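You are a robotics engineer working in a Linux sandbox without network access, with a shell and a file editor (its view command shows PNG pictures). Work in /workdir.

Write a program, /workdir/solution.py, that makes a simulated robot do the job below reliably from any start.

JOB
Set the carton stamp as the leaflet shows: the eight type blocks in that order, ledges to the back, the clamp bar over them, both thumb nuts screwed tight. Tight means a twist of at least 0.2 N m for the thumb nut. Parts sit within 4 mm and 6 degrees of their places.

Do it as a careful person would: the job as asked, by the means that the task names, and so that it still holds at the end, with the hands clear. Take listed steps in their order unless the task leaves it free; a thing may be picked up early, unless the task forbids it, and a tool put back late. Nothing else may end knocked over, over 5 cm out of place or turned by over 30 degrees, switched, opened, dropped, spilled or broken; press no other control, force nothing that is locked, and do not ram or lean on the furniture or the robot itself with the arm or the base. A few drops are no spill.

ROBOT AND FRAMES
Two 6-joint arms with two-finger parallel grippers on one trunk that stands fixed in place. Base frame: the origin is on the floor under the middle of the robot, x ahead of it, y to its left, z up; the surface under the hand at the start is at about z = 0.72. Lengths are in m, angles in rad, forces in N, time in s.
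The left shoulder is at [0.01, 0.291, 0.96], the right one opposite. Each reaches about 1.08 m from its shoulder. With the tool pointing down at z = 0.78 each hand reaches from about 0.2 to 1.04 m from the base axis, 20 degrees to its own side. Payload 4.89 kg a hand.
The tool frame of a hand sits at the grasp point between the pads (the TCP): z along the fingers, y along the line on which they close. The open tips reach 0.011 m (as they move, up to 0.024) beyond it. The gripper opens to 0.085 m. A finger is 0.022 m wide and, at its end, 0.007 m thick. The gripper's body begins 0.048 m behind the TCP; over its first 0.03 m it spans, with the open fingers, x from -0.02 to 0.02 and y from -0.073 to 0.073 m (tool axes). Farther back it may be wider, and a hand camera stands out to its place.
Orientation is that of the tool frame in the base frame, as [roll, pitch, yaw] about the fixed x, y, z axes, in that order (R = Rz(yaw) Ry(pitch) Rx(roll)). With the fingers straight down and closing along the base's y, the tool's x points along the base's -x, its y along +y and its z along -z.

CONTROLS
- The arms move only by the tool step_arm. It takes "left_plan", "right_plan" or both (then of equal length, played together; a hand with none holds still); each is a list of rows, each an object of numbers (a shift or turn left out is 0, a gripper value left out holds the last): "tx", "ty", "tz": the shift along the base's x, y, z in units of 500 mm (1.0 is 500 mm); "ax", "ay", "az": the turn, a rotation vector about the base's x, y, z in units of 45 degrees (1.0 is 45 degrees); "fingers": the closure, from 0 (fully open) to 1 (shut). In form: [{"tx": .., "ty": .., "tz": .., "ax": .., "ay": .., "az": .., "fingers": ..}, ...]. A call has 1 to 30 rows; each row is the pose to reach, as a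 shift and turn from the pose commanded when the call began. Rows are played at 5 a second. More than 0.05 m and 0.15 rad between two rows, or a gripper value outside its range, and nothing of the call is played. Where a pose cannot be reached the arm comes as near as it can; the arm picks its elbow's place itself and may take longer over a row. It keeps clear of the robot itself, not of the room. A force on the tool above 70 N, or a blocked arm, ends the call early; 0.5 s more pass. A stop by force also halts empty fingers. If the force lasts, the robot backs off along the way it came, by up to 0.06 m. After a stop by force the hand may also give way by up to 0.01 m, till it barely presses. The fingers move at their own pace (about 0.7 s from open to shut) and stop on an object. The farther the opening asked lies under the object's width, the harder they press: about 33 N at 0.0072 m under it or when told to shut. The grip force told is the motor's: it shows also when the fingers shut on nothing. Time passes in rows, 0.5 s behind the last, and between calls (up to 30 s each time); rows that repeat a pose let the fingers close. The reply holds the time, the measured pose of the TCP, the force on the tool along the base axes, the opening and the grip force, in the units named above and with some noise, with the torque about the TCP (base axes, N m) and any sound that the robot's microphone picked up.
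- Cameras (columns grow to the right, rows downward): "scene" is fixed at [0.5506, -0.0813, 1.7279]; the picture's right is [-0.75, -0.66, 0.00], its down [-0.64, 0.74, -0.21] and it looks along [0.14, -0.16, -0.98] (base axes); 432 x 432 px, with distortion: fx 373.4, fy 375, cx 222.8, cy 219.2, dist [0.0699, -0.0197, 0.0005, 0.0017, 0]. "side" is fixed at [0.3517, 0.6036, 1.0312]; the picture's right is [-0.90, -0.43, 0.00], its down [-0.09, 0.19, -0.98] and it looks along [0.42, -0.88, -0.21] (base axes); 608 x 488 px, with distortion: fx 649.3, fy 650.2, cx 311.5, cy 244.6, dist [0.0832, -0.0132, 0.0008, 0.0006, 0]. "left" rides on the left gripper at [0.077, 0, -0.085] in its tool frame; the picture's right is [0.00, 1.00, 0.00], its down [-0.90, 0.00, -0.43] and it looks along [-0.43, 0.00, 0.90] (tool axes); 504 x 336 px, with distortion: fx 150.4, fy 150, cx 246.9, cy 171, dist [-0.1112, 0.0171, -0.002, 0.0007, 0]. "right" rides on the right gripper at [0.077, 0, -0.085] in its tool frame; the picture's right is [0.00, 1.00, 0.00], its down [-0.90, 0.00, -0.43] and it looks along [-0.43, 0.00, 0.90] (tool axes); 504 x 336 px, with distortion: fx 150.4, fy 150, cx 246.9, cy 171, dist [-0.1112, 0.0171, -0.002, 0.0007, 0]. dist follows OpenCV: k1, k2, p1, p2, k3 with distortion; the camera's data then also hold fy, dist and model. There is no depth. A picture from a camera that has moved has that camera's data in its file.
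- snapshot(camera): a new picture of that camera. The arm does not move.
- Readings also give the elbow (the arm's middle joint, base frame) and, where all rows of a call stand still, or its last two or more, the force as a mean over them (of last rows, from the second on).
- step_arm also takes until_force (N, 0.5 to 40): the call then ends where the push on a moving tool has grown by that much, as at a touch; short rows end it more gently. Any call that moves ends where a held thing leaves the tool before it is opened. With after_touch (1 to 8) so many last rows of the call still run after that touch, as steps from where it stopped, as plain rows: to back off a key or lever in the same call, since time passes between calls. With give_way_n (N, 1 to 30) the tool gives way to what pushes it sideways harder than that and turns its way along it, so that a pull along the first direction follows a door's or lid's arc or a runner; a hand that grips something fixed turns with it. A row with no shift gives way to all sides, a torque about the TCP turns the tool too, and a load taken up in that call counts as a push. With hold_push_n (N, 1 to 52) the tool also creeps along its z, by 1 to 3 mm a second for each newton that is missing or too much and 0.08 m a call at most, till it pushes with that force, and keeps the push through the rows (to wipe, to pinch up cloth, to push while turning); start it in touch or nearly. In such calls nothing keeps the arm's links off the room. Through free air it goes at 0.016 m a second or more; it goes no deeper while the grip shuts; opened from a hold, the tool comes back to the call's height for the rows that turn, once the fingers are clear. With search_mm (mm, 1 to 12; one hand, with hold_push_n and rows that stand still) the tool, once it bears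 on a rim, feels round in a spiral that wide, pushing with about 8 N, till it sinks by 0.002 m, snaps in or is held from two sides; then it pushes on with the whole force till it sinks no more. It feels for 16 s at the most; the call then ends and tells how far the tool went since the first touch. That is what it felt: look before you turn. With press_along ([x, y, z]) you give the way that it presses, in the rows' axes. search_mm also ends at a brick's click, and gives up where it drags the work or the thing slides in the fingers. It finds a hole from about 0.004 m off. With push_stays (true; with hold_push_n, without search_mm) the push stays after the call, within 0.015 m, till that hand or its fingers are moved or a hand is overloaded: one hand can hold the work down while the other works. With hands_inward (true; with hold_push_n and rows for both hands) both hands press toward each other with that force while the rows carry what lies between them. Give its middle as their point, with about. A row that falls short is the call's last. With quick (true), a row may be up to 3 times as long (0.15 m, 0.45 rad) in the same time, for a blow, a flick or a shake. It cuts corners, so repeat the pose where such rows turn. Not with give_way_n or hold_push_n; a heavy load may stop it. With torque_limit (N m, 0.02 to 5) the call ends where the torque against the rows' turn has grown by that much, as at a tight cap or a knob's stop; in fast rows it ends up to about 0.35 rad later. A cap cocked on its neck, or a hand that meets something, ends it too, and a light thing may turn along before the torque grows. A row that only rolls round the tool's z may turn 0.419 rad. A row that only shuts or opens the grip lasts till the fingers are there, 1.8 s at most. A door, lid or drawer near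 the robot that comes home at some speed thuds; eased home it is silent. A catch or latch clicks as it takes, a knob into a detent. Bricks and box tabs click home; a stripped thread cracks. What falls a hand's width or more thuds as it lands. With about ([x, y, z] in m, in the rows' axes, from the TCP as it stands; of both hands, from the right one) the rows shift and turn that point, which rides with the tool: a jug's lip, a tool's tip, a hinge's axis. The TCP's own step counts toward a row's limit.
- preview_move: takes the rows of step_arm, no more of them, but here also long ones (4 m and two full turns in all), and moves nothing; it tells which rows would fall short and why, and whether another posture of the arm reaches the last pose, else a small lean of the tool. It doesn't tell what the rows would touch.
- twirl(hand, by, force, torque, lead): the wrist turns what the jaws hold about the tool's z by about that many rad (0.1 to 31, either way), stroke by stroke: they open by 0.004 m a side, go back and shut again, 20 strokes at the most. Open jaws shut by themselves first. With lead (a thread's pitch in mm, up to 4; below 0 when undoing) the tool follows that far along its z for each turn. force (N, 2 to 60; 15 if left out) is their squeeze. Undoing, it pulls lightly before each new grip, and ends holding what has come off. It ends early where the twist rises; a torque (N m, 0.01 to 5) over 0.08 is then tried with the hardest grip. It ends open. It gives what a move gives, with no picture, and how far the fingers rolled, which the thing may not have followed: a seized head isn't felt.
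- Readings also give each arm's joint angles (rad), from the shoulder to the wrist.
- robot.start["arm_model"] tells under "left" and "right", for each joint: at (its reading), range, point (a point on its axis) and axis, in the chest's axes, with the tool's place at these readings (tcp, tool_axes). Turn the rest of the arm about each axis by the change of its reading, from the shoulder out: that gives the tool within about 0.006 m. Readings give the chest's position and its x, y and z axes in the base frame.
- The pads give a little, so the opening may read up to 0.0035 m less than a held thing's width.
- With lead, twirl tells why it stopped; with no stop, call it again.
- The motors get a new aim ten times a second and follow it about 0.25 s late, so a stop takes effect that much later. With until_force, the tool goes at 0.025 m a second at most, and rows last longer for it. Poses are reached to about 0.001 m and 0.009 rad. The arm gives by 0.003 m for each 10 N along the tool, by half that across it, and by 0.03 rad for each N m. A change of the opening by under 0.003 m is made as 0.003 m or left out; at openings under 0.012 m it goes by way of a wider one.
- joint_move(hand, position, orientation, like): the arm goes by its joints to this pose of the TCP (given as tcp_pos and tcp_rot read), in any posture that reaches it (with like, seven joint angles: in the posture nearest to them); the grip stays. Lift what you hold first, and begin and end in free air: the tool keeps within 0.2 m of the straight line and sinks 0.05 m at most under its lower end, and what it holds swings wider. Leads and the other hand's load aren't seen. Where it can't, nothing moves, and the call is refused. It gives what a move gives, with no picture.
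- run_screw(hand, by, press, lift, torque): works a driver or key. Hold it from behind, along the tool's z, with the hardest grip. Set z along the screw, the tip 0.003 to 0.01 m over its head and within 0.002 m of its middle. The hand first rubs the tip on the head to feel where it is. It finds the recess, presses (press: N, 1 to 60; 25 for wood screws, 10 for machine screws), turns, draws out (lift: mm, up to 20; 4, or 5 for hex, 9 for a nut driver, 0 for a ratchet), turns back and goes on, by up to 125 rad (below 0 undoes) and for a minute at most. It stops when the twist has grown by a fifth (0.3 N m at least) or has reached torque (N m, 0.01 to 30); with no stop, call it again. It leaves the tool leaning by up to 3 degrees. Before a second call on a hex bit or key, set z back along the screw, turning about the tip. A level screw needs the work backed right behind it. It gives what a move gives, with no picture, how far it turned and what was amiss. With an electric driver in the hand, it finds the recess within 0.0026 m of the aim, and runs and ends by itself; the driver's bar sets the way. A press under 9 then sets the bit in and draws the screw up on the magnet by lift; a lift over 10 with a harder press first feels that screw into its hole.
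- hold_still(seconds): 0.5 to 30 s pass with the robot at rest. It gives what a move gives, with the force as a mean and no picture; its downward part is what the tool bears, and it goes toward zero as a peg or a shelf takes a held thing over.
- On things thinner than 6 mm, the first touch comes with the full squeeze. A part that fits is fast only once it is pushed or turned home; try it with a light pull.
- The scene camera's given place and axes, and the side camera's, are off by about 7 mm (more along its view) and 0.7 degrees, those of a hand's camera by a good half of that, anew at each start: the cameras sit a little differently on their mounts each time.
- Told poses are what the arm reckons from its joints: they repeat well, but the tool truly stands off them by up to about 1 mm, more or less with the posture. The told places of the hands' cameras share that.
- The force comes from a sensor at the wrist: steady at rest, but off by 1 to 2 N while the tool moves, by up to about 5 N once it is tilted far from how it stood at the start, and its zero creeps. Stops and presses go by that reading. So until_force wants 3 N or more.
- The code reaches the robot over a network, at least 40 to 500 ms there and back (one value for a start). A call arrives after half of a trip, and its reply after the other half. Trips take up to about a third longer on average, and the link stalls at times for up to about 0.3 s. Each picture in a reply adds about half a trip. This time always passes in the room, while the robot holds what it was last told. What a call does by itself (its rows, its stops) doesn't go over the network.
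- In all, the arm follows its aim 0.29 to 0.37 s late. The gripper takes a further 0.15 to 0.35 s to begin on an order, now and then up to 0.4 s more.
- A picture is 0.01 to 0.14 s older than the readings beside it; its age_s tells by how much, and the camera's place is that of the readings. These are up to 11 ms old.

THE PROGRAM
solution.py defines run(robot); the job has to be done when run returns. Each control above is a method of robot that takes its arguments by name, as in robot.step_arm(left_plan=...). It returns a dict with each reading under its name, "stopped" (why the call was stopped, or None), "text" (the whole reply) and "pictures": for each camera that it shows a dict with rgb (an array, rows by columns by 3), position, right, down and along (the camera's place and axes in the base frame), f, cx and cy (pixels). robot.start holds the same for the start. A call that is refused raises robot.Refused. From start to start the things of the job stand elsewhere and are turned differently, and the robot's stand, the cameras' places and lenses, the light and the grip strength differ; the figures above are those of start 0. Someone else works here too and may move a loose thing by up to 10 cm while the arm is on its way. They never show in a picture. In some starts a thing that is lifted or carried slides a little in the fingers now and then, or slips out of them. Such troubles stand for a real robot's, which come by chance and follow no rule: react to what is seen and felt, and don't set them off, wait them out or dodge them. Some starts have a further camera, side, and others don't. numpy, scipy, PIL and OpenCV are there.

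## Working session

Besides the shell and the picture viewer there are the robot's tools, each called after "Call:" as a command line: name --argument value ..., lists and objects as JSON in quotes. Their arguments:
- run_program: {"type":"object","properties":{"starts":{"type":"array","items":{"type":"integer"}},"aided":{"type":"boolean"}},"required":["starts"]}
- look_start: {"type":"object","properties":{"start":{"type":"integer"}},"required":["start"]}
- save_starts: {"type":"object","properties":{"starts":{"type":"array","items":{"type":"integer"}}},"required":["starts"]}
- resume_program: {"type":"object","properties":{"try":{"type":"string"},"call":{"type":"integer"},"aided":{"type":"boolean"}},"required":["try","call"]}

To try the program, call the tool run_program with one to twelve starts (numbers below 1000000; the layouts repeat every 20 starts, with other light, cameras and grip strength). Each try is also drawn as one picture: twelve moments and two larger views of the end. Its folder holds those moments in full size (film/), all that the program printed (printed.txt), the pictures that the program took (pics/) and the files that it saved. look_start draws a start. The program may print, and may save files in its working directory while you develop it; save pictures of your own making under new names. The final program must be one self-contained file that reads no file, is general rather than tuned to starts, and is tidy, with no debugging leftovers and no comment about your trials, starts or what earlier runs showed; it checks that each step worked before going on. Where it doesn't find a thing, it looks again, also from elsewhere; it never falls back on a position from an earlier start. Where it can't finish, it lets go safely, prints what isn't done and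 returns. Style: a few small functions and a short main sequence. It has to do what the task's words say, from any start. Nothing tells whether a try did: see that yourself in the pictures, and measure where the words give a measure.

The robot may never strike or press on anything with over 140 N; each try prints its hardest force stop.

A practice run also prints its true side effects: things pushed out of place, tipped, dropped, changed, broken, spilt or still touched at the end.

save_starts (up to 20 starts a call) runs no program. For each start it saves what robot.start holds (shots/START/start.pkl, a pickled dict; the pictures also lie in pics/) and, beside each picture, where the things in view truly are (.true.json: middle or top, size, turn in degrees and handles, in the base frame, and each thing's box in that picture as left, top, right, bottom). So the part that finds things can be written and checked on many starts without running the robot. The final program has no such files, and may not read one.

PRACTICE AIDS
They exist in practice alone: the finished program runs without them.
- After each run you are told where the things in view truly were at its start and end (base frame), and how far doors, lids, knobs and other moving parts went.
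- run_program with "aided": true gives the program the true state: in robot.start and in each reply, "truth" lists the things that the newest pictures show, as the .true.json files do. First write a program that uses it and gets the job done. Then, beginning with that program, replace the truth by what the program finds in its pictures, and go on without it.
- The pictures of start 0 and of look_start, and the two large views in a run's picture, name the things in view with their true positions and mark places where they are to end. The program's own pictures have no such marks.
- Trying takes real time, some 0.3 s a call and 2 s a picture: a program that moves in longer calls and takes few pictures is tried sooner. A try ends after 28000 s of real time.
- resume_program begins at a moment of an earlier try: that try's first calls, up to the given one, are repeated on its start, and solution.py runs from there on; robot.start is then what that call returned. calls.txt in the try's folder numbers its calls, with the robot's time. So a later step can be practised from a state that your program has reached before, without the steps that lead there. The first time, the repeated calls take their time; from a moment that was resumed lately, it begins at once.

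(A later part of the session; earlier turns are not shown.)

```bash
cd /workdir; cat src/d_job.py
```

```text
# ---------------------------------------------------------------- the job

KINDS = ((list(TYPE), len(TYPE)), (["bar"], 1), (["nut"], 2))
BLOCKS, CLAMP = list(SLOTS.items()), [("bar", BAR_SEAT)] + [("nut", seat) for seat in NUT_SEATS]

# How a part goes into its seat: from what height, below what height it is in, how exactly the tool
# has to stand over it, and the offsets (x, y, turn) at which it is offered to the seat.
Fit = namedtuple("Fit", "height home slack nudges")
FITS = {
    "block": Fit(34, 3.5, (0.4, 0.2, 1, 0.004, 0.006, 0.006),
                 [(x, y, 0) for x in (0, 0.9, -0.9) for y in (0, -0.6, 0.6)]),
    "bar": Fit(28, 4, (0.2, 0.2, 1, 0.004, 0.004, 0.0015),
               [(x, y, 0) for y in (0, -0.5, 0.5) for x in (0, 0.7, -0.7, 1.4, -1.4)]
               + [(0, 0, 0.004), (0, 0, -0.004)]),
    "nut": Fit(16, 7.5, (0.25, 0.25, 0.8, 0.006, 0.006, 0.04),
               [(0, 0, 0)] + [(x, y, 0) for x, y in (*circle(0.8, corners=5), *circle(1.5, corners=8))]),
}

# Views as (the camera's x, y, z, the hand's turn and its tilt in degrees); those of the stamp for the right hand.
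BOARD_VIEWS = [(30, 700, 290, 0, 0), (0, 600, 380, 0, 10), (-200, 650, 350, 0, 10), (180, 650, 350, 0, 10)]
STAMP_VIEWS = [(0, -60, 240, 0, 0), (50, -50, 135, 0, 0), (0, -100, 135, 0, 25), (100, -10, 135, 80, 0),
               (140, -40, 135, 80, 25), (-30, 0, 135, -100, 0), (60, 0, 160, -100, -20)]
CLOSE_VIEWS = [(-110, -10, 140, 0, 0), (0, -100, 135, 0, 15), (110, -10, 140, 0, 0), (0, 70, 155, 0, -15)]


def viewpoint(x, y, z, turn, tilt):
    return frame((x, y, z), (0, 0, np.radians(turn))) @ frame(turn=(np.radians(tilt), 0, 0)) @ DOWN @ FROM_CAMERA


def survey_poses(arm, staggered):
    """Poses within reach from which the arm sees its half of the table, row by row."""
    for row, y in enumerate(range(90 + 40 * staggered, -280, -95)):
        for x in range(55 - 45 * staggered, 380, 120)[::(-1) ** row]:
            poses = [viewpoint(-arm.side * x, y, 150, arm.side * turn, 0) for turn in (30 * staggered, 60, 100)]
            yield from np.array(poses)[np.isfinite(awkwardness(arm, np.array(poses), SOLIDS))][:1]


def on_stamp(place):
    return abs(place[0]) < 150 and abs(place[1]) < 50


def credible(reading):
    return reading.score > 100 and reading.colour > 0.15 and reading.colour + reading.edges > 0.75


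class Part:
    """A part that was seen, with a reading for each name that it might have."""

    def __init__(self, readings):
        self.readings, self.seat = readings, None
        self.scores = np.array([reading.score for reading in readings.values()])
        self.name = list(readings)[self.scores.argmax()]

    @property
    def reading(self):
        return self.readings[self.name]

    @property
    def pose(self):
        return self.reading.pose

    def pieces(self):
        shape = SHAPES[self.name]
        return zip(self.pose @ shape.boxes, (shape.material, shape.material, RED))

    def expect_at(self, pose):
        self.readings = {name: reading._replace(pose=pose) for name, reading in self.readings.items()}

    def sits_in(self, seat, raised=0):
        """Whether it is in that seat, or at most so far above it."""
        miss = self.pose[:3, 3] - seat[:3, 3]
        turn = min(norm(turn_of(inv(seat) @ likenesses(self.name, self.pose)), axis=1))
        return norm(miss[:2]) < 3 and -2.5 < miss[2] < 2.5 + raised and turn < (0.25 if self.name == "nut" else 0.07)

    def take_seat(self, seat, raised=0):
        """The same; if so, from now on the seat says where the part is, but for the play that it has."""
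        if self.sits_in(seat, raised):
            self.seat = seat
            self.expect_at(frame((self.pose - seat)[:3, 3] * (self.name in TYPE, 0, raised > 0)) @ seat)
        return self.seat is seat


class Job:
    def __init__(self, robot):
        self.arms, self.parts = [Arm(robot, "left"), Arm(robot, "right")], []
        self.surveys = self.troubles = 0
        self.snags = []  # places at which a grip has failed

    def scene(self, without=None):
        """The fixtures and the known parts as (box, material)."""
        return FIXTURES + [piece for part in self.parts if part is not without for piece in part.pieces()]

    def solids(self, without=None):
        return [solid for solid, _ in self.scene(without)]

    def part_in(self, seat):
        return next((part for part in self.parts if part.seat is seat), None)

    def use(self, arm):
        """Get the other arm out of this one's way."""
        self.arms[arm is self.arms[0]].park()
        return arm

    def arm_for(self, place):
        """The arm nearer to the place; in doubt the one that is already out."""
        def effort(arm):
            stretch = arm.posture(frame(place) @ DOWN)[0]
            return stretch + 3 * max(stretch - 740, 0) + 120 * (arm.pose[2, 3] > 220)

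        return self.use(min(self.arms, key=effort))

    # ------------------------------------------------------------ finding things

    def find_stamp(self):
        """Find the stamp roughly, then exactly with each hand's camera."""
        for view in BOARD_VIEWS:
            scout = self.use(self.arms[0])
            stamp = find_board(*scout.look_from([scout.base @ inv(FIRST_BASE) @ viewpoint(*view)], 85))
            if stamp is not None and all(self.measure_stamp(arm, stamp) for arm in self.arms):
                return
        raise Failure("the stamp was not found")

    def measure_stamp(self, arm, stamp):
        self.use(arm).base, mount = inv(stamp), arm.mount
        poses = [viewpoint(*view) for view in np.multiply(STAMP_VIEWS, (-arm.side, 1, 1, -arm.side, 1))]
        poses, drawn = within_reach(arm, np.array(poses), SOLIDS)
        views = arm.look_from(poses[np.isfinite(drawn)], 85)
        if len(views) > 3 and (calibrate(arm, views) > 0.65 or calibrate(arm, views) > 0.5):
            return True
        arm.mount = mount
        return False

    def follow_stamp(self, arm, views, place, held=None, grip=None):
        """The stamp lies a little loose, so measure it anew for work at a place on it, by the nearest edges."""
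        clamped = any(part.name == "bar" and part.sits_in(BAR_SEAT) for part in self.parts if part is not held)
        far_side = [box(np.sign(place[0]) * np.array([-160, 76]), (-80, 80), (10, 11))] * bool(abs(place[0]) > 110)

        def solids(view):
            load = arm.base @ view.tool @ inv(grip) @ SHAPES[held.name].boxes if held else []
            return [*self.solids(held), *far_side, *load]

        if views and on_stamp(place):
            realign(arm, views, [STAMP] + [BAR_TOP, STUDS] * clamped, solids)

    def survey(self):
        """Look over the table for all loose parts, each time from other places."""
        views, self.surveys = [], self.surveys + 1
        for arm in sorted(self.arms, key=lambda arm: arm.pose[2, 3]):
            views += self.use(arm).look_from(survey_poses(arm, staggered=self.surveys % 2 == 0), 85)
        for view in views:
            view.weigh(FIXTURES)
        self.parts = [part for part in self.parts
                      if part.seat is not None and match(SHAPES[part.name], part.pose[None], views)[0][0] > 0]
        self.discover(views)

    def discover(self, views):
        """Add the parts that the views show and that are still missing."""
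        for view in views:
            view.weigh(self.scene())
        for names, count in KINDS:
            def known():
                return [part for part in self.parts if part.name in names]

            for spot in spots(views, SHAPES[names[0]].material) if views and len(known()) < count else []:
                if len(known()) == count or clearance(spot[None], self.solids()[len(SOLIDS):])[0] < 3:
                    continue
                near = [view for view in views if sample(view, inv(view.pose), np.float32([[*spot, 1]]).T, 0)[1].all()]
                near.sort(key=lambda view: norm(view.pose[:3, 3] - spot))
                if len(near) > 1:
                    part = Part(recognise(names, frame(spot), near[:6], self.solids()))
                    apart = clearance(part.pose[None, :3, 3], self.solids())[0] > -3.5
                    self.parts += [part] * bool(apart and credible(part.reading))
        self.name_blocks()

    def name_blocks(self):
        """Give the blocks the different names that fit them best."""
        blocks = [part for part in self.parts if part.name in TYPE]
        scores = np.reshape([part.scores for part in blocks], (-1, len(TYPE)))
        for block, name in zip(*linear_sum_assignment(-scores)):
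            blocks[block].name = list(TYPE)[name]

    def look_around(self, place):
        """Views of the place from four sides, in the round that is easiest for the arm."""
        arm = self.arm_for(place)
        rounds = yaw(np.radians(range(0, 360, 30)))[:, None] @ [viewpoint(*view) for view in CLOSE_VIEWS]
        rounds, drawn = within_reach(arm, frame((*place[:2], 0)) @ rounds, up(10) @ self.solids())
        rolls = arm.posture(rounds)[1] - arm.posture(arm.pose)[1]
        best = (drawn.clip(0, 150).sum(1) / 30 + abs(rolls).mean(1) + np.ptp(rolls, axis=1)).argmin()
        views = arm.look_from(rounds[best][drawn[best] < 130], 85)
        self.follow_stamp(arm, views, place)
        return views

    def inspect(self, part):
        """Look closely at where the part should be; if it is gone, at what else lies about there."""
        views = self.look_around(part.pose[:3, 3])
        self.parts.remove(part)
        for view in views:
            view.weigh(self.scene())
        seen = part
        for _ in range(3 * (len(views) > 1)):
            seen = Part(recognise(list(part.readings), seen.pose, views, self.solids()))
            if credible(seen.reading) and seen.reading.edges > 0.54 - 0.04 * self.troubles:
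                seen.scores += 0.5 * part.scores
                self.parts.append(seen)
                self.name_blocks()
                return seen
        self.discover(views)
        raise Retry("it is not where it was")

    def find(self, name, seat):
        """The part of that name that is in the seat or else nearest to it, freshly measured."""
        def candidates():
            return [part for part in self.parts if part.name == name and (part.seat is None or part.seat is seat)]

        if not candidates():
            self.survey()
        if not candidates():
            raise Retry("it is not to be seen")
        part = self.inspect(min(candidates(), key=lambda part: norm((part.pose - seat)[:3, 3])))
        if part.name != name:
            raise Retry("that was another block")
        if part.pose[2, 2] > 0.7 and part.scores[list(part.readings).index(name)] < part.scores.max() - 20:
            self.survey()
            raise Retry("the block shows another sign")
        return part

    # ------------------------------------------------------------ moving things

    def entry(self, part, seat):
        """Where the part is lowered in: a block a little to the right of its left neighbour."""
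        if part.name not in TYPE:
            return seat
        x, half = seat[0, 3], TYPE[part.name][0] / 2
        row = [(block.pose[0, 3], TYPE[block.name][0] / 2) for block in self.parts
               if block.name in TYPE and block.seat is not None]
        left = max([x - half] + [middle + reach for middle, reach in row if middle < x])
        right = min([POCKET_END] + [middle - reach for middle, reach in row if middle > x])
        return frame((min(left + half + 3, (left + right) / 2), *seat[1:3, 3]))

    def easiest(self, part, holds, goals, goal_costs):
        """The easiest plan for either arm; the more has gone wrong, the more chance has a say."""
        plans = [plan_move(arm, part.name, part.pose, (width, tools, costs + self.troubles * RANDOM.random(len(costs))),
                           goals, goal_costs, self.solids(part)) for arm in self.arms for width, tools, costs in holds]
        return min(filter(None, plans), key=lambda plan: plan.cost + 0.4 * (plan.arm.pose[2, 3] > 220), default=None)

    def plan_setting(self, part, seat):
        """A plan that brings the part right to its seat, if it stands ready for that."""
        if part.pose[2, 2] > (0.7 if part.name == "bar" else 0.99):
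            goals = likenesses(part.name, self.entry(part, seat))
            return self.easiest(part, [setting_grips(part.name)], goals, np.zeros(len(goals)))

    def plan_resting(self, part):
        """A plan that lays the part down in a free place, as upright as one grip allows."""
        if part.name == "bar":
            places, axes = [(x, y, -27) for x in range(-40, 121, 20) for y in (-85, -105, -125, 85)], (1,)
        else:
            places = [(x, *row) for x in range(-240, 241, 30) for row in ((-108, -27), (-220, -39))]
            axes = (1, 2) if part.name == "nut" else (0, 1, 2)
        outline, others = SHAPES[part.name].edges[0], self.solids(part)[2:]
        room = {place: clearance(outline + place + (0, 0, 12), others).min() for place in places}
        for place in sorted(places, key=lambda place: 0.1 * abs(place[0]) - min(room[place], 60))[:3]:
            holds = [grips(part.name, axis) for axis in axes]
            plan = room[place] > 5 and self.easiest(part, holds, *resting_poses(part.name, place))
            if plan:
                return plan

    def pick(self, part, plan):
        """Take the part, after a last look at it; gives the plan as it has turned out."""
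        arm = self.use(plan.arm)
        views = arm.look_from([plan.take @ up(-35)], plan.opening)
        views[0].weigh(self.scene(part))
        level = np.sqrt(1.01 - part.pose[2, :3] ** 2)
        seen = track(SHAPES[part.name], part.pose, views, self.solids(part), np.r_[level, 0.005, 0.005, 0.005])
        moved = (seen.pose - part.pose)[:3, 3] * (1, 1, 0)
        if seen.colour + seen.edges < 0.5 or norm(moved) > 5:
            raise Retry("it has moved")
        take = frame(moved * (plan.take[2, 2] < -0.95)) @ plan.take
        arm.settle(take @ up(-32))
        arm.feel((take - arm.pose)[:3, 3], 2.5)
        short = (inv(arm.pose) @ take)[2, 3]
        if short < 4:
            arm.grip(0)
        if abs(arm.opening - plan.width) > 5:
            self.snags.append(part.pose[:3, 3])
            arm.grip(plan.opening)
            arm.shift(-30 * take[:3, 2])
            raise Retry("the grip missed" if short < 4 else "the fingers met something on the way")
        return plan._replace(take=take, grip=plan.grip @ up(-short))

    def hover(self, part, plan):
        """Hold the part over its goal and see how it sits in the hand; gives the tool's pose for the goal."""
        arm, shape, tool = plan.arm, SHAPES[part.name], plan.goal @ plan.grip
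        poses = frame([(0, 45, 0), (0, -45, 0), (0, 0, 0)]) @ lifted(tool)
        views = arm.look_from(poses[arm.posture(poses)[0] < FULL_STRETCH + 3])
        if not arm.holding or abs(arm.opening - plan.width) > 2.5:
            raise Retry("it is not properly in the hand")
        self.follow_stamp(arm, views, plan.goal[:3, 3], part, plan.grip)
        for view in views:
            view.weigh(self.scene(part))
            view.told, view.fingers = views[-1].told, views[-1].fingers
        held, closing = arm.pose @ inv(plan.grip), abs(plan.grip[:3, 1])
        kept, fitting = polish(shape, held, views, [], (0.25, 0.25, 0.25, 0.002, 0.002, 0.002))
        play = np.r_[0.3 + (1 - closing) * (0.4 + 2.3 * abs(held[2, :3])), 0.003 + 0.08 * closing]
        slid = track(shape, held, views, [], play)
        seen = slid.pose if slid.edges > fitting + 0.1 else kept
        if norm(turn_of(inv(held) @ seen)) * abs(shape.corners).max() < 1.6:
            return frame((held - seen)[:3, 3]) @ tool
        return plan.goal @ inv(seen) @ arm.pose

    def insert(self, part, plan, seat):
        """Lower the part into its seat, trying a little aside wherever it lands on an edge."""
        arm, (height, home, slack, nudges) = plan.arm, FITS.get(part.name, FITS["block"])
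        for x, y, turn in nudges:
            tool = self.hover(part, plan)
            if np.isinf(awkwardness(arm, up(3) @ tool[None], self.solids(part), plan.width, plan.width)):
                raise Retry("it has slid too far in the fingers")
            arm.settle(frame((x, y, height)) @ tool @ yaw(turn), slack)
            arm.feel((0, 0, -height - 4))
            if arm.pose[2, 3] < tool[2, 3] + home:
                break
            arm.shift((0, 0, 15), 5)
        else:
            raise Retry("it would not go in")
        if part.name in TYPE:
            arm.shift((0, 0, 1.5))
            arm.feel((min(seat[0, 3] - plan.goal[0, 3] - x, 0) - 1.5, 0, 0), 0.5)
        arm.release()

    def move(self, part, plan, seat=None):
        """Carry out a plan, into the seat if one is given. If that fails, the part is put back."""
        arm, plan = plan.arm, self.pick(part, plan)
        try:
            if seat is None:
                arm.lay_down(self.hover(part, plan))
            else:
                self.insert(part, plan, seat)
            part.expect_at(plan.goal if seat is None else seat)
        except Retry:
            if arm.holding:
                arm.travel(up(30) @ plan.take)
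                arm.lay_down(plan.take)
            else:
                part.expect_at(frame((*arm.pose[:2, 3], 8 if on_stamp(arm.pose[:3, 3]) else -15)))
                with suppress(Retry):
                    self.inspect(part)
            raise

    def advance(self, name, seat):
        """Look at the part for this seat and note if it is in it; if not, bring it a step nearer."""
        part = self.find(name, seat)
        if part.take_seat(seat, raised=6.5 * (name == "nut")):
            return
        loose = sorted((other for other in self.parts if other.seat is None),
                       key=lambda other: norm((other.pose - part.pose)[:3, 3]))
        strays = [other for other in loose[1:] if on_stamp(other.pose[:3, 3])]
        hemmed_in = sum(norm(snag - part.pose[:3, 3]) < 8 for snag in self.snags) % 4 > 1
        plan = None if hemmed_in or (strays and self.troubles < 3) else self.plan_setting(part, seat)
        if plan:
            return self.move(part, plan, seat)
        for other in strays + loose[:3]:
            other = other if other is part or other not in self.parts else self.inspect(other)
            plan = self.plan_resting(other)
            if plan:
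                return self.move(other, plan)
        raise Retry("there is no way to take it")

    def install(self, steps):
        """Work through the steps (name, seat). After any trouble the step before is checked again."""
        done = furthest = tries = 0
        while done < len(steps):
            name, tries = steps[done][0], tries + 1
            if tries > 40:
                raise Failure(f"'{steps[furthest][0]}' could not be put in its place")
            try:
                self.advance(*steps[done])
                done += 1
            except Retry as trouble:
                print(f"{name}: {trouble}; looking again")
                done, self.troubles = max(done - 1, 0), self.troubles + 1
                self.recover()
            done = next((index for index, (_, seat) in enumerate(steps[:done]) if not self.part_in(seat)), done)
            if done > furthest:
                furthest, tries, self.troubles = done, 0, 0

    def recover(self):
        """Empty the hands; where trouble repeats, measure everything anew."""
        with suppress(Retry):
            self.empty_hands()
            if self.troubles % 6 == 0:
                self.find_stamp()
            if self.troubles % 3 == 0:
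                self.survey()

    def empty_hands(self):
        for arm in self.arms:
            if arm.holding:
                arm.feel((0, 0, -20 - arm.pose[2, 3]))
                arm.release()

    # ------------------------------------------------------------ the nuts

    @contextmanager
    def at_nut(self, place, roll):
        """Put the open fingers round a nut on its stud, with the wrist rolled that far; afterwards let go."""
        arm = self.use(min(self.arms, key=lambda arm: arm.posture(frame(place) @ DOWN)[0]))
        tool = frame(place) @ setting_grips("nut")[1][0]
        tool = tool @ yaw(roll - arm.posture(tool)[1])
        arm.travel(up(15) @ tool, 40)
        arm.settle(up(15) @ tool)
        arm.feel((0, 0, -15), 2.5)
        try:
            yield arm, tool
        finally:
            arm.release()

    def run_down(self, seat):
        """Turn a nut down its thread, 1 mm a turn, in long strokes until it meets the bar."""
        nut = self.part_in(seat) or self.find("nut", seat)
        height, stroke = (nut.pose - seat)[2, 3].clip(0, 6.2), yaw(np.linspace(0, 5.4, 29)[1:])
        with self.at_nut((up(height) @ seat)[:3, 3], -2.7) as (arm, tool):
            for turns in np.arange(14) * 5.4 / (2 * np.pi):
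                arm.settle(up(-min(turns + 0.4, height)) @ tool, FITS["nut"].slack)
                arm.grip(0)
                if arm.play(arm.pose @ stroke, torque_limit=0.13):
                    return nut.expect_at(seat)
                arm.grip(40)
                arm.play(arm.pose @ inv(stroke[1::2]))
        self.install([("nut", seat)])
        raise Retry("a nut does not run down its stud")

    def tighten(self, seat):
        """Turn the nut until it resists firmly or, where the pads slip before that, enough; tells if it does."""
        with self.at_nut(seat[:3, 3], -1.5) as (arm, _):
            return any("torque asked" in str(arm.call("twirl", hand=arm.name, by=4, force=60, torque=torque, lead=1))
                       for torque in (0.28, 0.28, 0.25, 0.22, 0.22, 0.21))

    def screw_down(self):
        """Run both nuts down, then tighten both, and see that they and the bar are down."""
        for _ in range(3):
            try:
                for seat in NUT_SEATS[::-1]:
                    self.run_down(seat)
                if not all([self.tighten(seat) for seat in NUT_SEATS]):
                    raise Retry("a nut does not get tight")
                for name, seat in CLAMP[::-1]:
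                    if not self.find(name, seat).take_seat(seat):
                        raise Retry(f"the {name} is not down")
                return
            except Retry as trouble:
                print(f"nuts: {trouble}; trying again")
        raise Failure("the thumb nuts could not be screwed down")


def run(robot):
    job = Job(robot)
    try:
        job.find_stamp()
        job.install(BLOCKS)
        job.install(BLOCKS + CLAMP)  # checks the whole row once more before the bar goes on
        job.screw_down()
        print("The stamp is set.")
    except (Failure, Retry) as failure:
        undone = [f"placing '{name}'" for name, seat in BLOCKS + CLAMP if not job.part_in(seat)]
        print(f"Stopped: {failure}. Not done: {', '.join(undone + ['tightening the nuts'])}.")
    with suppress(Retry):
        job.empty_hands()
        for arm in job.arms:
            arm.park()
```

```bash
cd /workdir; cat src/c_motion.py
```

```text
# ---------------------------------------------------------------- moving

DOWN = yaw(-np.pi / 2) @ frame(turn=(np.pi, 0, 0))  # fingers down, the camera on the robot's side
FROM_CAMERA = frame((-76.8, 0, 84.6))  # the TCP as seen from the hand's camera, in tool axes
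FIRST_BASE = yaw(np.pi / 2) @ up(-759)  # until the stamp is found, the robot's base is right under the origin
LEAST_STEP = np.array([1, 1, 1, 0.0085, 0.0085, 0.0085])
TRAVEL_HEIGHT, FULL_STRETCH, FULL_ROLL, LET_GO = 75, 808, 2.85, 8


class Arm:
    def __init__(self, robot, name):
        self.robot, self.name, self.reading = robot, name, robot.start
        self.shoulder = 1000 * np.add(robot.start["chest position"], robot.start["arm_model"][name]["point"][0])
        self.side = np.sign(self.shoulder[1])
        self.base = FIRST_BASE
        self.mount = np.eye(4)  # how the camera truly sits, from where it is said to
        self.drifts = []  # by how much the camera's told place differs from that of the tool, picture by picture

    def read(self, what):
        return np.array(self.reading[f"{self.name}_{what}"], float)

    @property
    def told(self):
        place = 1000 * self.read("tcp_pos") + np.median(self.drifts[-12:] or [0], 0)
        return frame(place, Rotation.from_euler("xyz", self.read("tcp_rot")).as_rotvec())

    @property
    def pose(self):
        return self.base @ self.told

    @property
    def opening(self):
        return 1000 * float(self.read("gripper_width"))

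    @property
    def holding(self):
        return self.opening > 4 and self.read("grasp_force") > 5

    def posture(self, poses):
        """For tool poses: how far the arm is stretched, how far its wrist is rolled, where its wrist joints are."""
        x, y, z, tcp = np.moveaxis((inv(self.base) @ poses)[..., :3, :], -1, 0)
        wrist = tcp - 242 * z - self.shoulder
        heading = np.arctan2(wrist[..., 1], wrist[..., 0])
        heading = heading + self.side * np.arcsin(134 / norm(wrist[..., :2], axis=-1).clip(135))
        across = np.stack([-np.sin(heading), np.cos(heading), 0 * heading], -1)
        link = unit(np.cross(z, across))
        joints = np.stack([wrist, wrist - 100 * link, wrist - 100 * link + 134 * self.side * across], -2)
        return (norm(joints[..., 2, :], axis=-1), np.arctan2((y * link).sum(-1), -(x * link).sum(-1)),
                apply(self.base, joints + self.shoulder))

    def call(self, control, **arguments):
        """Use one of the robot's controls; tells why it stopped early, if it did."""
        try:
            self.reading = getattr(self.robot, control)(**arguments)
        except self.robot.Refused as refusal:
            raise Retry(f"a move was refused: {refusal}")
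        if "left the tool" in (self.reading["stopped"] or ""):
            raise Retry("the part slipped out of the fingers")
        return self.reading["stopped"]

    def play(self, poses, opening=None, **guard):
        """Go through the poses, one row each."""
        for first in range(0, len(poses), 30):
            start, ends = self.told, inv(self.base) @ poses[first:first + 30]
            steps = np.c_[(ends[:, :3, 3] - start[:3, 3]) / 500, turn_of(ends @ inv(start)) / (np.pi / 4)]
            fingers = {} if opening is None else {"fingers": float(1 - opening / 85)}
            rows = [dict(zip(("tx", "ty", "tz", "ax", "ay", "az"), step), **fingers) for step in steps.tolist()]
            stopped = self.call("step_arm", **{f"{self.name}_plan": rows}, **guard)
            if stopped:
                return stopped

    def line(self, start, end, pace):
        """Rows along a straight line, with the wrist rolling the way that it can."""
        share = np.linspace(0, 1, 801)[:, None]
        lean = unit(np.cross(start[:3, 2], end[:3, 2])) * np.arccos(np.clip(start[:3, 2] @ end[:3, 2], -1, 1))
        poses = frame(start[:3, 3] + share * (end - start)[:3, 3], share * lean) @ frame(turn=turn_of(start))
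        poses = poses @ yaw(np.linspace(*self.posture(np.array([start, end]))[1], 801) - self.posture(poses)[1])
        steps = inv(poses[:-1]) @ poses[1:]
        rows = np.maximum(norm(steps[:, :3, 3], axis=1) / pace, norm(turn_of(steps), axis=1) / 0.13).cumsum()
        return [*poses[np.searchsorted(rows, np.linspace(0, rows[-1], int(rows[-1]) + 2)[1:-1])], end]

    def travel(self, end, opening=None):
        """Go up, over everything on the table, and down to the pose."""
        corners = [self.pose, lifted(self.pose), lifted(end), end]
        rows = [row for a, b in zip(corners, corners[1:]) if not np.allclose(a, b) for row in self.line(a, b, 35) + [b]]
        stopped = self.play(rows + [end], opening)
        if stopped or norm((end - self.pose)[:3, 3]) > 10:
            raise Retry(stopped or "the arm fell short")

    def shift(self, offset, pace=10, **guard):
        """Move by the offset, leaving at rest those of the tool's axes that hardly share in it."""
        along = offset @ self.pose[:3, :3]
        return self.play(self.line(self.pose, self.pose @ frame(along * (abs(unit(along)) > 0.02)), pace), **guard)

    def feel(self, offset, pace=1.5):
        """Move slowly by the offset, or until something is touched."""
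        return self.shift(offset, pace, until_force=5)

    def settle(self, pose, slack=(0.4, 0.4, 0.8, 0.006, 0.006, 0.008)):
        """Go exactly to a nearby pose. The arm ignores tiny steps, so each axis that is off takes a run-up."""
        off = np.ones(6, bool)
        if (abs(parts_of(inv(self.pose) @ pose)) > 5 * LEAST_STEP).any():
            self.play(self.line(self.pose, pose, 15) + [pose])
        for _ in range(14):
            miss = parts_of(inv(self.pose) @ pose)
            off = abs(miss) > np.where(off, 1, 2) * slack
            if not off.any():
                return
            rows = off * np.array([RANDOM.uniform(-4, -2, 6) * LEAST_STEP, miss, miss])
            self.play(self.pose @ frame(*np.hsplit(rows, 2)))

    def grip(self, opening):
        self.play([self.pose] * 2, opening)

    def release(self):
        self.grip(min(self.opening + LET_GO, 85))
        self.shift(-30 * self.pose[:3, 2])

    def lay_down(self, tool):
        """Lower what is held until it rests, at about that pose of the tool, and let go."""
        self.play(self.line(self.pose, up(10) @ tool, 10), until_force=8)
        self.feel((0, 0, -15), 1)
        self.release()

    def look(self):
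        picture = self.robot.snapshot(camera=self.name)["pictures"][self.name]
        lever = self.told[:3, :3] @ FROM_CAMERA[:3, 3]
        self.drifts.append(1000 * (picture["position"] - self.read("tcp_pos")) + lever)
        return View(self, picture, self.told, self.opening)

    def look_from(self, poses, opening=None):
        views = []
        for pose in poses:
            self.travel(pose, opening)
            views.append(self.look())
        return views

    def park(self):
        rest = self.base @ frame((450, self.shoulder[1], 1000), (0, np.pi, 0))
        if norm((rest - self.pose)[:3, 3]) > 20:
            self.travel(rest)


def lifted(poses):
    poses = poses.copy()
    poses[..., 2, 3] = poses[..., 2, 3].clip(TRAVEL_HEIGHT)
    return poses


# ---------------------------------------------------------------- planning

Plan = namedtuple("Plan", "cost arm take grip width opening goal")


@lru_cache(None)
def hand_points(width, opening):
    """Points on the hand, both open and shut on that width, in the tool's frame."""
    wrist, camera = box((-42, 42), (-42, 42), (-200, -85)), box((45, 105), (-22, 22), (-120, -75))
    lattices = zip([wrist, camera, *finger_boxes(opening)[:5], *finger_boxes(width - 5)[-2:]],
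                   [(4, 7, 2)] * 3 + [(4, 3, 2)] * 4 + [(5, 2, 3)] * 2)
    wedges = [(x, side * (opening / 2 + y), tip_reach(opening) - z) for x in np.linspace(-11, 11, 5) for side in (-1, 1)
              for z, thickness in ((0, 7.5), (5, 9), (10, 11), (15, 12.5), (20, 14), (30, 21)) for y in (0, thickness)]
    return np.vstack([wedges] + [apply(solid, np.array(list(product(*[np.linspace(-1, 1, n) for n in counts]))))
                                 for solid, counts in lattices])


def awkwardness(arm, poses, solids, width=85, opening=85):
    """How awkward each tool pose is: infinite if out of reach or in touch with a solid."""
    stretch, roll, joints = arm.posture(poses)
    high_stretch, high_roll, _ = arm.posture(lifted(poses))
    stretch, roll = np.maximum(stretch, high_stretch), np.maximum(abs(roll), abs(high_roll))
    lean = np.arccos(-poses[..., 2, 2].clip(-1, 1))
    able = (stretch < FULL_STRETCH) & (stretch > 250) & (roll < FULL_ROLL) & (lean < 1.1)
    room = np.c_[clearance(apply(np.float32(poses[able]), np.float32(hand_points(width, opening))), solids, 20),
                 clearance(joints[able], solids, 120) - 95]
    cost = np.full(able.shape, np.inf)
    cost[able] = np.where(room.min(1) > 0.9, 0.1 * np.exp(-room.clip(0) / 3).sum(1) + 1 / room.min(1).clip(0.9), np.inf)
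    return cost + lean ** 2 + stretch / 400 + (stretch - 780).clip(0) / 30


def within_reach(arm, poses, solids):
    """The poses, each drawn toward the shoulder as far as needed, and how far that is: infinite if in vain."""
    draws = np.r_[np.arange(0, 200, 15), np.inf]
    way = unit((apply(arm.base, arm.shoulder) - poses[..., :3, 3]) * (1, 1, 0))
    drawn = frame(np.multiply.outer(draws.clip(0, 200), way)) @ poses
    able = np.isfinite(awkwardness(arm, drawn, solids))
    able[-1] = True
    first = able.argmax(0)
    return np.take_along_axis(drawn, first[None, ..., None, None], 0)[0], draws[first]


@lru_cache(None)
def grips(name, axis):
    """The width along one of a part's axes, tool poses on the part that close along it, and how poorly each holds."""
    shape = SHAPES[name]
    body = apply(shape.boxes[name == "bar"], np.outer((-1, 1), (1, 1, 1)))
    span = (shape.corners if axis == 2 else body)[:, axis]
    width = np.ptp(span)
    closing = frame(np.eye(3)[axis] * (span.min() + width / 2), np.cross((0, 1, 0), np.eye(3)[axis]) * np.pi / 2)
    poses = np.array([closing @ frame(turn=(0, angle, 0)) @ flip for flip in yaw([0, np.pi])
                      for angle in np.radians(range(0, 360, 15))])
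    poses = poses[:, None] @ frame([(x, 0, z - tip_reach(width)) for x in range(-9, 10, 3) for z in range(-8, 7, 2)])
    pad = np.array([(x, 0, tip_reach(width) - z) for x in range(-12, 13, 2) for z in range(-1, 30, 2)])
    beyond, under = (np.array([shape.contains(apply(poses, pad + (0, side * (width / 2 + offset), 1.5 * (offset > 0))))
                               for side in (-1, 1)]) for offset in (1.5, -1.2))
    area = 4 * under[..., (abs(pad[:, 0]) < 11) & (pad[:, 2] < tip_reach(width))].sum(-1).min(0)
    good = ~beyond.any((0, -1)) & (area > 0.2 * area.max())
    return width, poses[good], 0.7 * area.max() / area[good]


def setting_grips(name):
    """The same for the grips from straight above with which a part is put in its place."""
    if name in TYPE:
        width, middle = 28, frame((max(0, 13 - TYPE[name][0] / 2), 0, -2.5)) @ yaw([0, np.pi])
    else:
        width, middle = (12, frame([(10, 0, -3.5)])) if name == "bar" else (25.4, frame([(0, 0, -3.5)]))
    return width, middle @ frame((0, 0, tip_reach(width)), (np.pi, 0, 0)), np.zeros(len(middle))


def likenesses(name, pose):
    """The poses in which the part looks just the same."""
    if name == "nut":
        return pose @ yaw(np.arctan2(pose[2, 1], pose[2, 0]) + np.radians(range(0, 360, 15)))
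    return pose @ yaw([0, np.pi] if name == "bar" else [0])


def plan_move(arm, name, pose, holds, goals, goal_costs, solids):
    """The easiest way for this arm to take the part by one of the holds and bring it to one of the goals."""
    width, tools, grip_costs = holds
    skews = np.radians(range(-24, 25, 4) if name == "bar" else [0])
    tips = up(tip_reach(width) - 3)
    skewed = tools[:, None] @ tips @ frame(turn=np.outer(skews, (1, 0, 0))) @ inv(tips)
    takes = likenesses(name, pose)[:, None, None] @ skewed
    for opening, tightness in (width + 13, 0), (width + 7, 2):
        take_costs = awkwardness(arm, takes, solids, width, opening) + grip_costs[:, None] + 5 * abs(skews)
        able = np.nonzero(take_costs < take_costs.min((0, 2), keepdims=True) + 0.5)
        if not len(able[0]):
            continue
        used, index = np.unique(able[1], return_inverse=True)
        puts = goals[:, None] @ tools[used]
        rolling = abs(arm.posture(puts)[1][:, index] - arm.posture(takes[able])[1])
        costs = (awkwardness(arm, puts, solids, width, width + LET_GO) + goal_costs[:, None])[:, index]
        costs += take_costs[able] + tightness + 0.15 * rolling
        costs[(name == "bar") & (rolling > 2.2)] = np.inf
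        goal, take = np.unravel_index(costs.argmin(), costs.shape)
        if np.isfinite(costs.min()):
            return Plan(costs.min(), arm, takes[able][take], tools[able[1][take]], width, opening, goals[goal])


def resting_poses(name, spot):
    """Ways to lay a part down on the spot, and a cost for each that grows with the turning still needed."""
    quarter = np.pi / 2
    sides = {(0, 0, 0): 0}
    if name != "bar":
        sides.update({(0, quarter, 0): 10, (0, -quarter, 0): 10, (quarter, 0, 0): 10, (0, np.pi, 0): 20})
    headings = yaw([0, np.pi] if name == "bar" else np.radians(range(0, 360, 45)))
    poses = [frame(spot) @ up(-apply(side, SHAPES[name].corners)[:, 2].min()) @ headings @ side
             for side in frame(turn=list(sides))]
    return np.concatenate(poses), np.repeat(list(sides.values()), len(headings))
```

```bash
cd /workdir; cat src/z_dev.py | head -120; grep -n "nut" runs/019_start33/log.txt | cut -c1-200 | head -60
```

```text
# ================= DEV ONLY
import pickle as _pk, time as _tm, traceback as _tb
_LOG = []; _PICS = []; _EV = []; _ST = {}
np.set_printoptions(precision=2, suppress=True, linewidth=200)
def _p(T): return '[%.1f %.1f %.1f|t%.1f y%.1f]' % (*T[:3, 3], np.degrees(np.arccos(np.clip(T[2, 2], -1, 1))), np.degrees(np.arctan2(T[1, 0], T[0, 0])))
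def _d(A, B): M = inv(A) @ B; return '(%.1f %.1f %.1f|%.1f %.1f %.1f)' % (*M[:3, 3], *np.degrees(turn_of(M)))
def _log(*a): _LOG.append('c%d p%d t%.0f ' % (_ST.get('n', 0), len(_PICS), _ST.get('t', 0)) + ' '.join(map(str, a)))
class _Robot:
    def __init__(s, r): s.r = r; s.start = r.start; s.Refused = r.Refused
    def __getattr__(s, k):
        def f(**kw):
            o = getattr(s.r, k)(**kw); _ST['n'] = _ST.get('n', 0) + 1; _ST['t'] = o.get('t', _ST.get('t', 0))
            if k == 'snapshot': _ST['truth'] = o.get('truth')
            if o.get('stopped') and 'as much as was asked' not in o['stopped']: _log('STOP', k, o['stopped'][:110])
            if k == 'twirl': _log('twirl', kw['torque'], o.get('fingers rolled'), o.get('strokes'))
            for l in o.get('text', '').split('\n'):
                if any(w in l.lower() for w in ('sound', 'heard', 'thud', 'crack', 'short')): _log('TEXT', l[:160])
            return o
        return f
def _wrap(owner, name, after):
    f = owner[name] if isinstance(owner, dict) else getattr(owner, name)
    def g(*a, **k):
        t = _tm.time(); o = f(*a, **k); _ST['T' + name] = _ST.get('T' + name, 0) + _tm.time() - t; after(o, *a, **k); return o
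    owner.__setitem__(name, g) if isinstance(owner, dict) else setattr(owner, name, g)
def _view(o, v, arm, picture, tool, opening):
    p = dict(picture); p['rgb'] = cv2.imencode('.png', np.array(p['rgb']))[1]; v.id = len(_PICS); _PICS.append(dict(hand=arm.name, picture=p, tool=tool, opening=opening, truth=_ST.get('truth')))
def _weigh(o, v, scene): v.scene = scene
def _vs(views): return [(v.id, {k: getattr(v.arm, k) for k in ('base', 'mount', 'white', 'board_hue')}, v.scene) for v in views]
def _rec(o, names, guess, views, solids):
    n = sorted(o, key=lambda n: -o[n].score); r = o[n[0]]; _EV.append(('recognise', names, guess, _vs(views), solids, {k: tuple(v) for k, v in o.items()}))
    _log('e%d rec' % (len(_EV) - 1), n[0], _p(r.pose), 'v%d q%.2f e%.2f' % (len(views), r.colour, r.edges), '%s-%.0f' % (n[1], r.score - o[n[1]].score) if len(n) > 1 else '')
def _track(o, shape, pose, views, solids, doubt):
    name = [k for k in SHAPES if SHAPES[k] is shape][0]
    if _ST.get('inrec'): return
    _EV.append(('track', name, pose, _vs(views), solids, doubt, tuple(o))); more = ''
    if not len(solids): k, f = polish(shape, pose, views, [], (0.25, 0.25, 0.25, 0.002, 0.002, 0.002)); more = 'kept %s e%.2f F%.0f' % (_d(pose, k).split('|')[0], f, views[0].arm.read('grasp_force'))
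    _log('e%d track' % (len(_EV) - 1), name, _d(pose, o.pose), 'q%.2f e%.2f w%.1f' % (o.colour, o.edges, views[0].arm.opening), more)
_r0 = recognise
def recognise(*a):
    _ST['inrec'] = 1; o = _r0(*a); _ST['inrec'] = 0; return o
_wrap(View, '__init__', _view); _wrap(View, 'weigh', _weigh); _wrap(globals(), 'recognise', _rec); _wrap(globals(), 'track', _track)
_wrap(globals(), 'calibrate', lambda o, arm, v: _log('cal', arm.name, round(o, 2), _p(inv(arm.base)), arm.mount[:3, 3]))
_wrap(Arm, 'feel', lambda o, arm, off, *a: _log('feel', _p(arm.pose), 'touch' if o else 'free', arm.read('wrist_force'), arm.read('wrist_torque')))
_wrap(Arm, 'settle', lambda o, arm, pose, slack=None: slack and (abs(parts_of(inv(pose) @ arm.pose)) > 2 * np.array(slack)).any() and _log('settle-miss', _d(pose, arm.pose)))
_wrap(Arm, 'play', lambda o, arm, *a, **k: 'torque_limit' in k and _log('stroke', _p(arm.pose), 'w%.1f' % arm.opening, arm.read('wrist_force'), arm.read('wrist_torque')))
_wrap(Job, 'easiest', lambda o, job, part, holds, *a: _log('plan', part.name, *(('%.1f' % o.cost, o.arm.name, _p(o.take), 'w%.0f/%.0f' % (o.width, o.opening), 'goal', _p(o.goal)) if o else ['none'])))
_wrap(Job, 'survey', lambda o, job: _log('survey', [p.name for p in job.parts if p.seat is None]))
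_fs = realign
def realign(arm, *a):
    b = arm.base; _fs(arm, *a); _log('follow', arm.name[0], '%.1f %.1f %.2f' % tuple(parts_of(b @ inv(arm.base))[[0, 1, 5]] * (1, 1, 57.3)))
_print = print
def print(*a): _log('PRINT', *a); _print(*a)
_run = run
def run(robot):
    t = _tm.time(); import scipy, sys; _log(scipy.__version__, np.__version__, cv2.__version__, sys.version[:8])
    try: _run(_Robot(robot))
    except Exception: _log(_tb.format_exc()); _print(_tb.format_exc()[-700:])
    _log('time %.0f' % (_tm.time() - t), {k: round(v) for k, v in _ST.items() if k[0] == 'T'})
    open('log.txt', 'w').write('\n'.join(_LOG) + '\n'); _pk.dump((_PICS, _EV), open('dump.pkl', 'wb'))
14:c81 p39 t134 e10 rec nut [-228.8 32.1 -21.0|t0.0 y-168.9] v6 q0.78 e0.81 
15:c81 p39 t134 e11 rec nut [274.6 -24.7 -21.0|t0.0 y84.8] v6 q0.90 e0.81 
16:c81 p39 t134 survey ['L', 'I', 'A', 'arrows', 'R', 'F', 'wine glass', 'G', 'bar', 'nut', 'nut']
141:c555 p207 t1057 e65 rec nut [-228.3 32.5 -21.0|t0.0 y-57.9] v4 q0.91 e0.86 
142:c555 p207 t1057 plan nut 7.9 left [-228.3 32.5 -0.6|t180.0 y-88.8] w25/38 goal [-124.0 14.2 12.0|t0.0 y-90.0]
143:c557 p208 t1063 e66 track nut (-0.3 0.1 0.0|0.0 -0.0 0.0) q0.91 e0.89 w38.0 
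146:c569 p212 t1084 e67 rec nut [-228.2 32.7 -21.0|t0.0 y18.2] v4 q0.57 e0.84 
147:c569 p212 t1084 PRINT nut: the part slipped out of the fingers; looking again
150:c587 p220 t1128 e69 rec nut [-228.2 32.5 -21.0|t0.0 y18.9] v4 q0.91 e0.87 
151:c587 p220 t1128 plan nut 8.5 left [-228.2 32.5 -0.6|t180.0 y99.2] w25/38 goal [-124.0 14.2 12.0|t0.0 y90.0]
152:c589 p221 t1133 e70 track nut (0.4 -0.7 0.0|0.0 0.0 -0.0) q0.93 e0.88 w38.4 
155:c598 p224 t1146 e71 track nut (-0.4 -0.0 -0.7|-0.0 -0.8 0.0) q0.88 e0.84 w25.1 kept (-0.1 -0.0 -0.1 e0.87 F31
158:c609 p227 t1161 e72 track nut (-0.5 -0.2 -0.2|-0.0 -1.0 0.0) q0.87 e0.86 w25.1 kept (-0.4 -0.2 0.1 e0.87 F31
161:c619 p230 t1173 e73 track nut (-0.0 -0.3 -3.2|0.0 -0.9 0.0) q0.88 e0.86 w25.1 kept (1.2 -0.2 -1.0 e0.77 F31
164:c629 p233 t1185 e74 track nut (-0.3 -0.1 -2.9|0.0 -1.2 -0.0) q0.88 e0.88 w25.1 kept (0.9 -0.1 -0.8 e0.80 F31
167:c642 p236 t1201 e75 track nut (-0.2 0.0 -3.3|-0.0 -1.1 0.0) q0.88 e0.88 w25.1 kept (1.0 0.0 -1.0 e0.77 F30
170:c655 p239 t1218 e76 track nut (-0.0 -0.1 -3.2|-0.0 -1.0 0.0) q0.88 e0.88 w25.1 kept (1.1 -0.1 -1.0 e0.77 F31
173:c664 p242 t1229 e77 track nut (-0.2 0.1 -3.1|0.0 -1.1 -0.0) q0.88 e0.85 w25.1 kept (1.0 0.1 -0.9 e0.77 F31
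176:c673 p245 t1240 e78 track nut (-0.1 0.0 -3.8|0.0 -1.1 -0.0) q0.89 e0.81 w25.1 kept (1.2 0.1 -0.9 e0.67 F31
179:c684 p248 t1254 e79 track nut (-0.1 -0.1 -4.8|0.0 -0.5 -0.0) q0.88 e0.89 w25.1 kept (0.1 0.1 -0.1 e0.23 F31
182:c694 p251 t1267 e80 track nut (-0.2 -0.2 -4.9|-0.0 -0.7 -0.0) q0.88 e0.85 w25.1 kept (0.2 0.1 -0.1 e0.20 F30
185:c704 p254 t1280 e81 track nut (0.0 -0.2 -4.8|0.0 -0.4 0.0) q0.88 e0.90 w25.1 kept (0.1 0.0 -0.1 e0.21 F31
188:c715 p257 t1294 e82 track nut (0.0 -0.3 -4.4|0.0 -1.0 0.0) q0.88 e0.84 w25.1 kept (0.7 0.0 -0.5 e0.25 F31
191:c725 p260 t1306 e83 track nut (-0.0 -0.2 -4.9|-0.0 -0.2 -0.0) q0.88 e0.86 w25.1 kept (0.1 -0.0 -0.1 e0.20 F31
194:c736 p263 t1320 e84 track nut (-0.1 -0.1 -7.7|0.0 2.9 0.0) q0.83 e0.67 w25.1 kept (-0.0 0.1 0.0 e0.30 F31
197:c745 p263 t1336 PRINT nut: it would not go in; looking again
200:c763 p271 t1382 e86 rec nut [-227.7 32.9 -21.0|t0.0 y120.7] v4 q0.91 e0.84 
201:c763 p271 t1382 plan nut 8.6 left [-227.7 32.9 -0.6|t180.0 y-78.3] w25/38 goal [-124.0 14.2 12.0|t0.0 y-90.0]
202:c765 p272 t1388 e87 track nut (0.2 -0.3 0.0|-0.0 -0.0 0.0) q0.93 e0.80 w38.4 
205:c774 p275 t1401 e88 track nut (-0.8 -0.0 -0.9|0.0 2.6 -0.0) q0.86 e0.81 w25.1 kept (-0.1 0.0 0.0 e0.74 F31
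208:c788 p279 t1424 e89 rec nut [-123.9 13.5 18.1|t1.2 y-119.8] v4 q0.80 e0.83 
209:c797 p283 t1442 e90 rec nut [276.4 -24.2 -21.0|t0.0 y84.3] v4 q0.95 e0.85 
210:c797 p283 t1442 plan nut 6.8 right [276.4 -24.2 -0.6|t180.0 y-96.0] w25/38 goal [124.0 14.2 12.0|t0.0 y-90.0]
211:c799 p284 t1446 e91 track nut (0.2 0.1 0.0|-0.0 -0.0 -0.0) q0.92 e0.88 w38.8 
214:c813 p287 t1466 e92 track nut (-0.6 -0.2 -0.1|0.1 2.2 0.0) q0.88 e0.78 w25.1 kept (-0.2 -0.2 0.3 e0.78 F31
217:c829 p291 t1490 e93 rec nut [124.4 13.8 18.4|t2.2 y149.1] v4 q0.55 e0.89 
245:c954 p295 t1822 e94 rec nut [124.4 14.0 12.3|t1.5 y-0.6] v4 q0.80 e0.74 
247:c963 p299 t1841 e95 rec nut [-124.1 13.2 12.2|t1.5 y-1.0] v4 q0.75 e0.75 
```

```bash
cd /workdir; sed -n 150,208p runs/019_start33/log.txt | grep -v track | cut -c1-170; grep -h "STOP\|TEXT" runs/019_start*/log.txt | cut -d' ' -f4- | cut -c1-110 | sort | uniq -c | sort -rn | head -20
```

```text
c587 p220 t1128 e69 rec nut [-228.2 32.5 -21.0|t0.0 y18.9] v4 q0.91 e0.87 
c587 p220 t1128 plan nut 8.5 left [-228.2 32.5 -0.6|t180.0 y99.2] w25/38 goal [-124.0 14.2 12.0|t0.0 y90.0]
c591 p221 t1138 feel [-228.0 31.9 -1.0|t179.7 y99.1] free [0.4 0.7 1.3] [-0.09  0.06  0.01]
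c598 p224 t1146 follow l 0.2 0.3 -0.16
c602 p224 t1153 feel [-124.1 14.1 42.3|t179.9 y90.0] touch [0.1 0.  0.2] [0.02 0.1  0.02]
c609 p227 t1161 follow l 0.1 -0.1 -0.01
c612 p227 t1166 feel [-123.7 14.6 42.9|t179.7 y90.0] touch [-0.3  0.7  0.3] [-0.01  0.06  0.01]
c619 p230 t1173 follow l -0.1 0.3 -0.06
c622 p230 t1178 feel [-123.8 14.0 45.0|t179.8 y90.0] touch [-0.3  0.7 -0.6] [-0.09  0.04  0.  ]
c629 p233 t1185 follow l 0.1 -0.0 -0.00
c635 p233 t1194 feel [-124.6 13.0 44.6|t179.7 y89.6] touch [-0.7  0.2  0.8] [-0.02  0.    0.  ]
c642 p236 t1201 follow l -0.0 0.2 -0.01
c648 p236 t1211 feel [-124.6 13.7 45.2|t179.7 y90.1] touch [-0.6 -0.2  0.4] [0.   0.02 0.01]
c655 p239 t1218 follow l 0.1 -0.1 0.00
c657 p239 t1222 feel [-123.8 13.3 44.7|t179.7 y90.1] touch [-1.6 -0.1  0.2] [ 0.04 -0.13  0.01]
c664 p242 t1229 follow l -0.0 -0.0 0.03
c666 p242 t1233 feel [-122.5 13.3 44.9|t179.7 y90.0] touch [-0.3  1.2 -0.1] [-0.08  0.02  0.01]
c673 p245 t1240 follow l 0.0 -0.2 0.00
c677 p245 t1247 feel [-123.0 15.6 47.1|t179.7 y89.9] touch [-0.1  0.6  1. ] [-0.05 -0.02  0.01]
c684 p248 t1254 follow l 0.0 0.3 -0.06
c687 p248 t1260 feel [-123.9 16.4 47.0|t179.9 y90.0] touch [0.2 0.4 0.7] [-0.03 -0.01  0.01]
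c694 p251 t1267 follow l -0.0 -0.2 0.04
c697 p251 t1273 feel [-125.4 15.7 47.2|t179.9 y90.0] touch [ 0.7 -0.3  1.3] [0.05 0.09 0.01]
c704 p254 t1280 follow l -0.1 0.3 -0.05
c708 p254 t1286 feel [-125.7 14.7 47.0|t179.9 y90.2] touch [0.3 0.  1. ] [0.01 0.02 0.01]
c715 p257 t1294 follow l -0.0 -0.3 0.05
c718 p257 t1299 feel [-124.5 12.7 45.7|t179.9 y90.1] touch [-0.1  0.1  0.4] [-0.05  0.05  0.01]
c725 p260 t1306 follow l 0.1 0.1 -0.02
c729 p260 t1313 feel [-124.6 12.8 45.1|t179.9 y90.1] touch [ 0.3 -0.9 -0.5] [ 0.14  0.04 -0.01]
c736 p263 t1320 follow l 0.0 0.2 0.00
c739 p263 t1326 feel [-123.7 13.1 49.4|t179.7 y90.1] touch [-0.4  0.2  0.6] [ 0.11 -0.02  0.01]
c743 p263 t1334 feel [-227.4 32.0 6.7|t179.8 y99.1] touch [ 0.5 -0.4  1. ] [0.09 0.06 0.01]
c745 p263 t1336 PRINT nut: it would not go in; looking again
c754 p267 t1356 follow r -0.2 0.2 -0.02
c754 p267 t1356 e85 rec bar [1.3 14.5 11.0|t0.0 y179.9] v4 q0.95 e0.86 
c763 p271 t1382 e86 rec nut [-227.7 32.9 -21.0|t0.0 y120.7] v4 q0.91 e0.84 
c763 p271 t1382 plan nut 8.6 left [-227.7 32.9 -0.6|t180.0 y-78.3] w25/38 goal [-124.0 14.2 12.0|t0.0 y-90.0]
c767 p272 t1393 feel [-227.3 33.3 -0.4|t179.9 y-78.5] free [ 0.3 -0.5  0.4] [0.07 0.04 0.01]
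c774 p275 t1401 follow l 0.1 -0.2 0.22
c778 p275 t1408 feel [-124.4 14.3 38.2|t179.7 y-89.8] touch [-0.1 -0.2 -0.2] [ 0.07 -0.05  0.  ]
c788 p279 t1424 follow l -0.3 0.6 0.15
c788 p279 t1424 e89 rec nut [-123.9 13.5 18.1|t1.2 y-119.8] v4 q0.80 e0.83 
     20 STOP twirl the twist at the wrist rose to the torque asked for
     10 STOP step_arm stopped in row 3 (right hand): the torque grew by the amount asked; the commanded pose is now th
      9 STOP step_arm stopped in row 3 (left hand): the torque grew by the amount asked; the commanded pose is now the
      1 STOP step_arm stopped in row 5 (left hand): the held thing left the tool; the commanded pose is now the measur
      1 STOP step_arm stopped in row 2 (left hand): the torque grew by the amount asked; the commanded pose is now the
      1 STOP step_arm stopped in row 10 (left hand): the held thing left the tool; the commanded pose is now the measu
```

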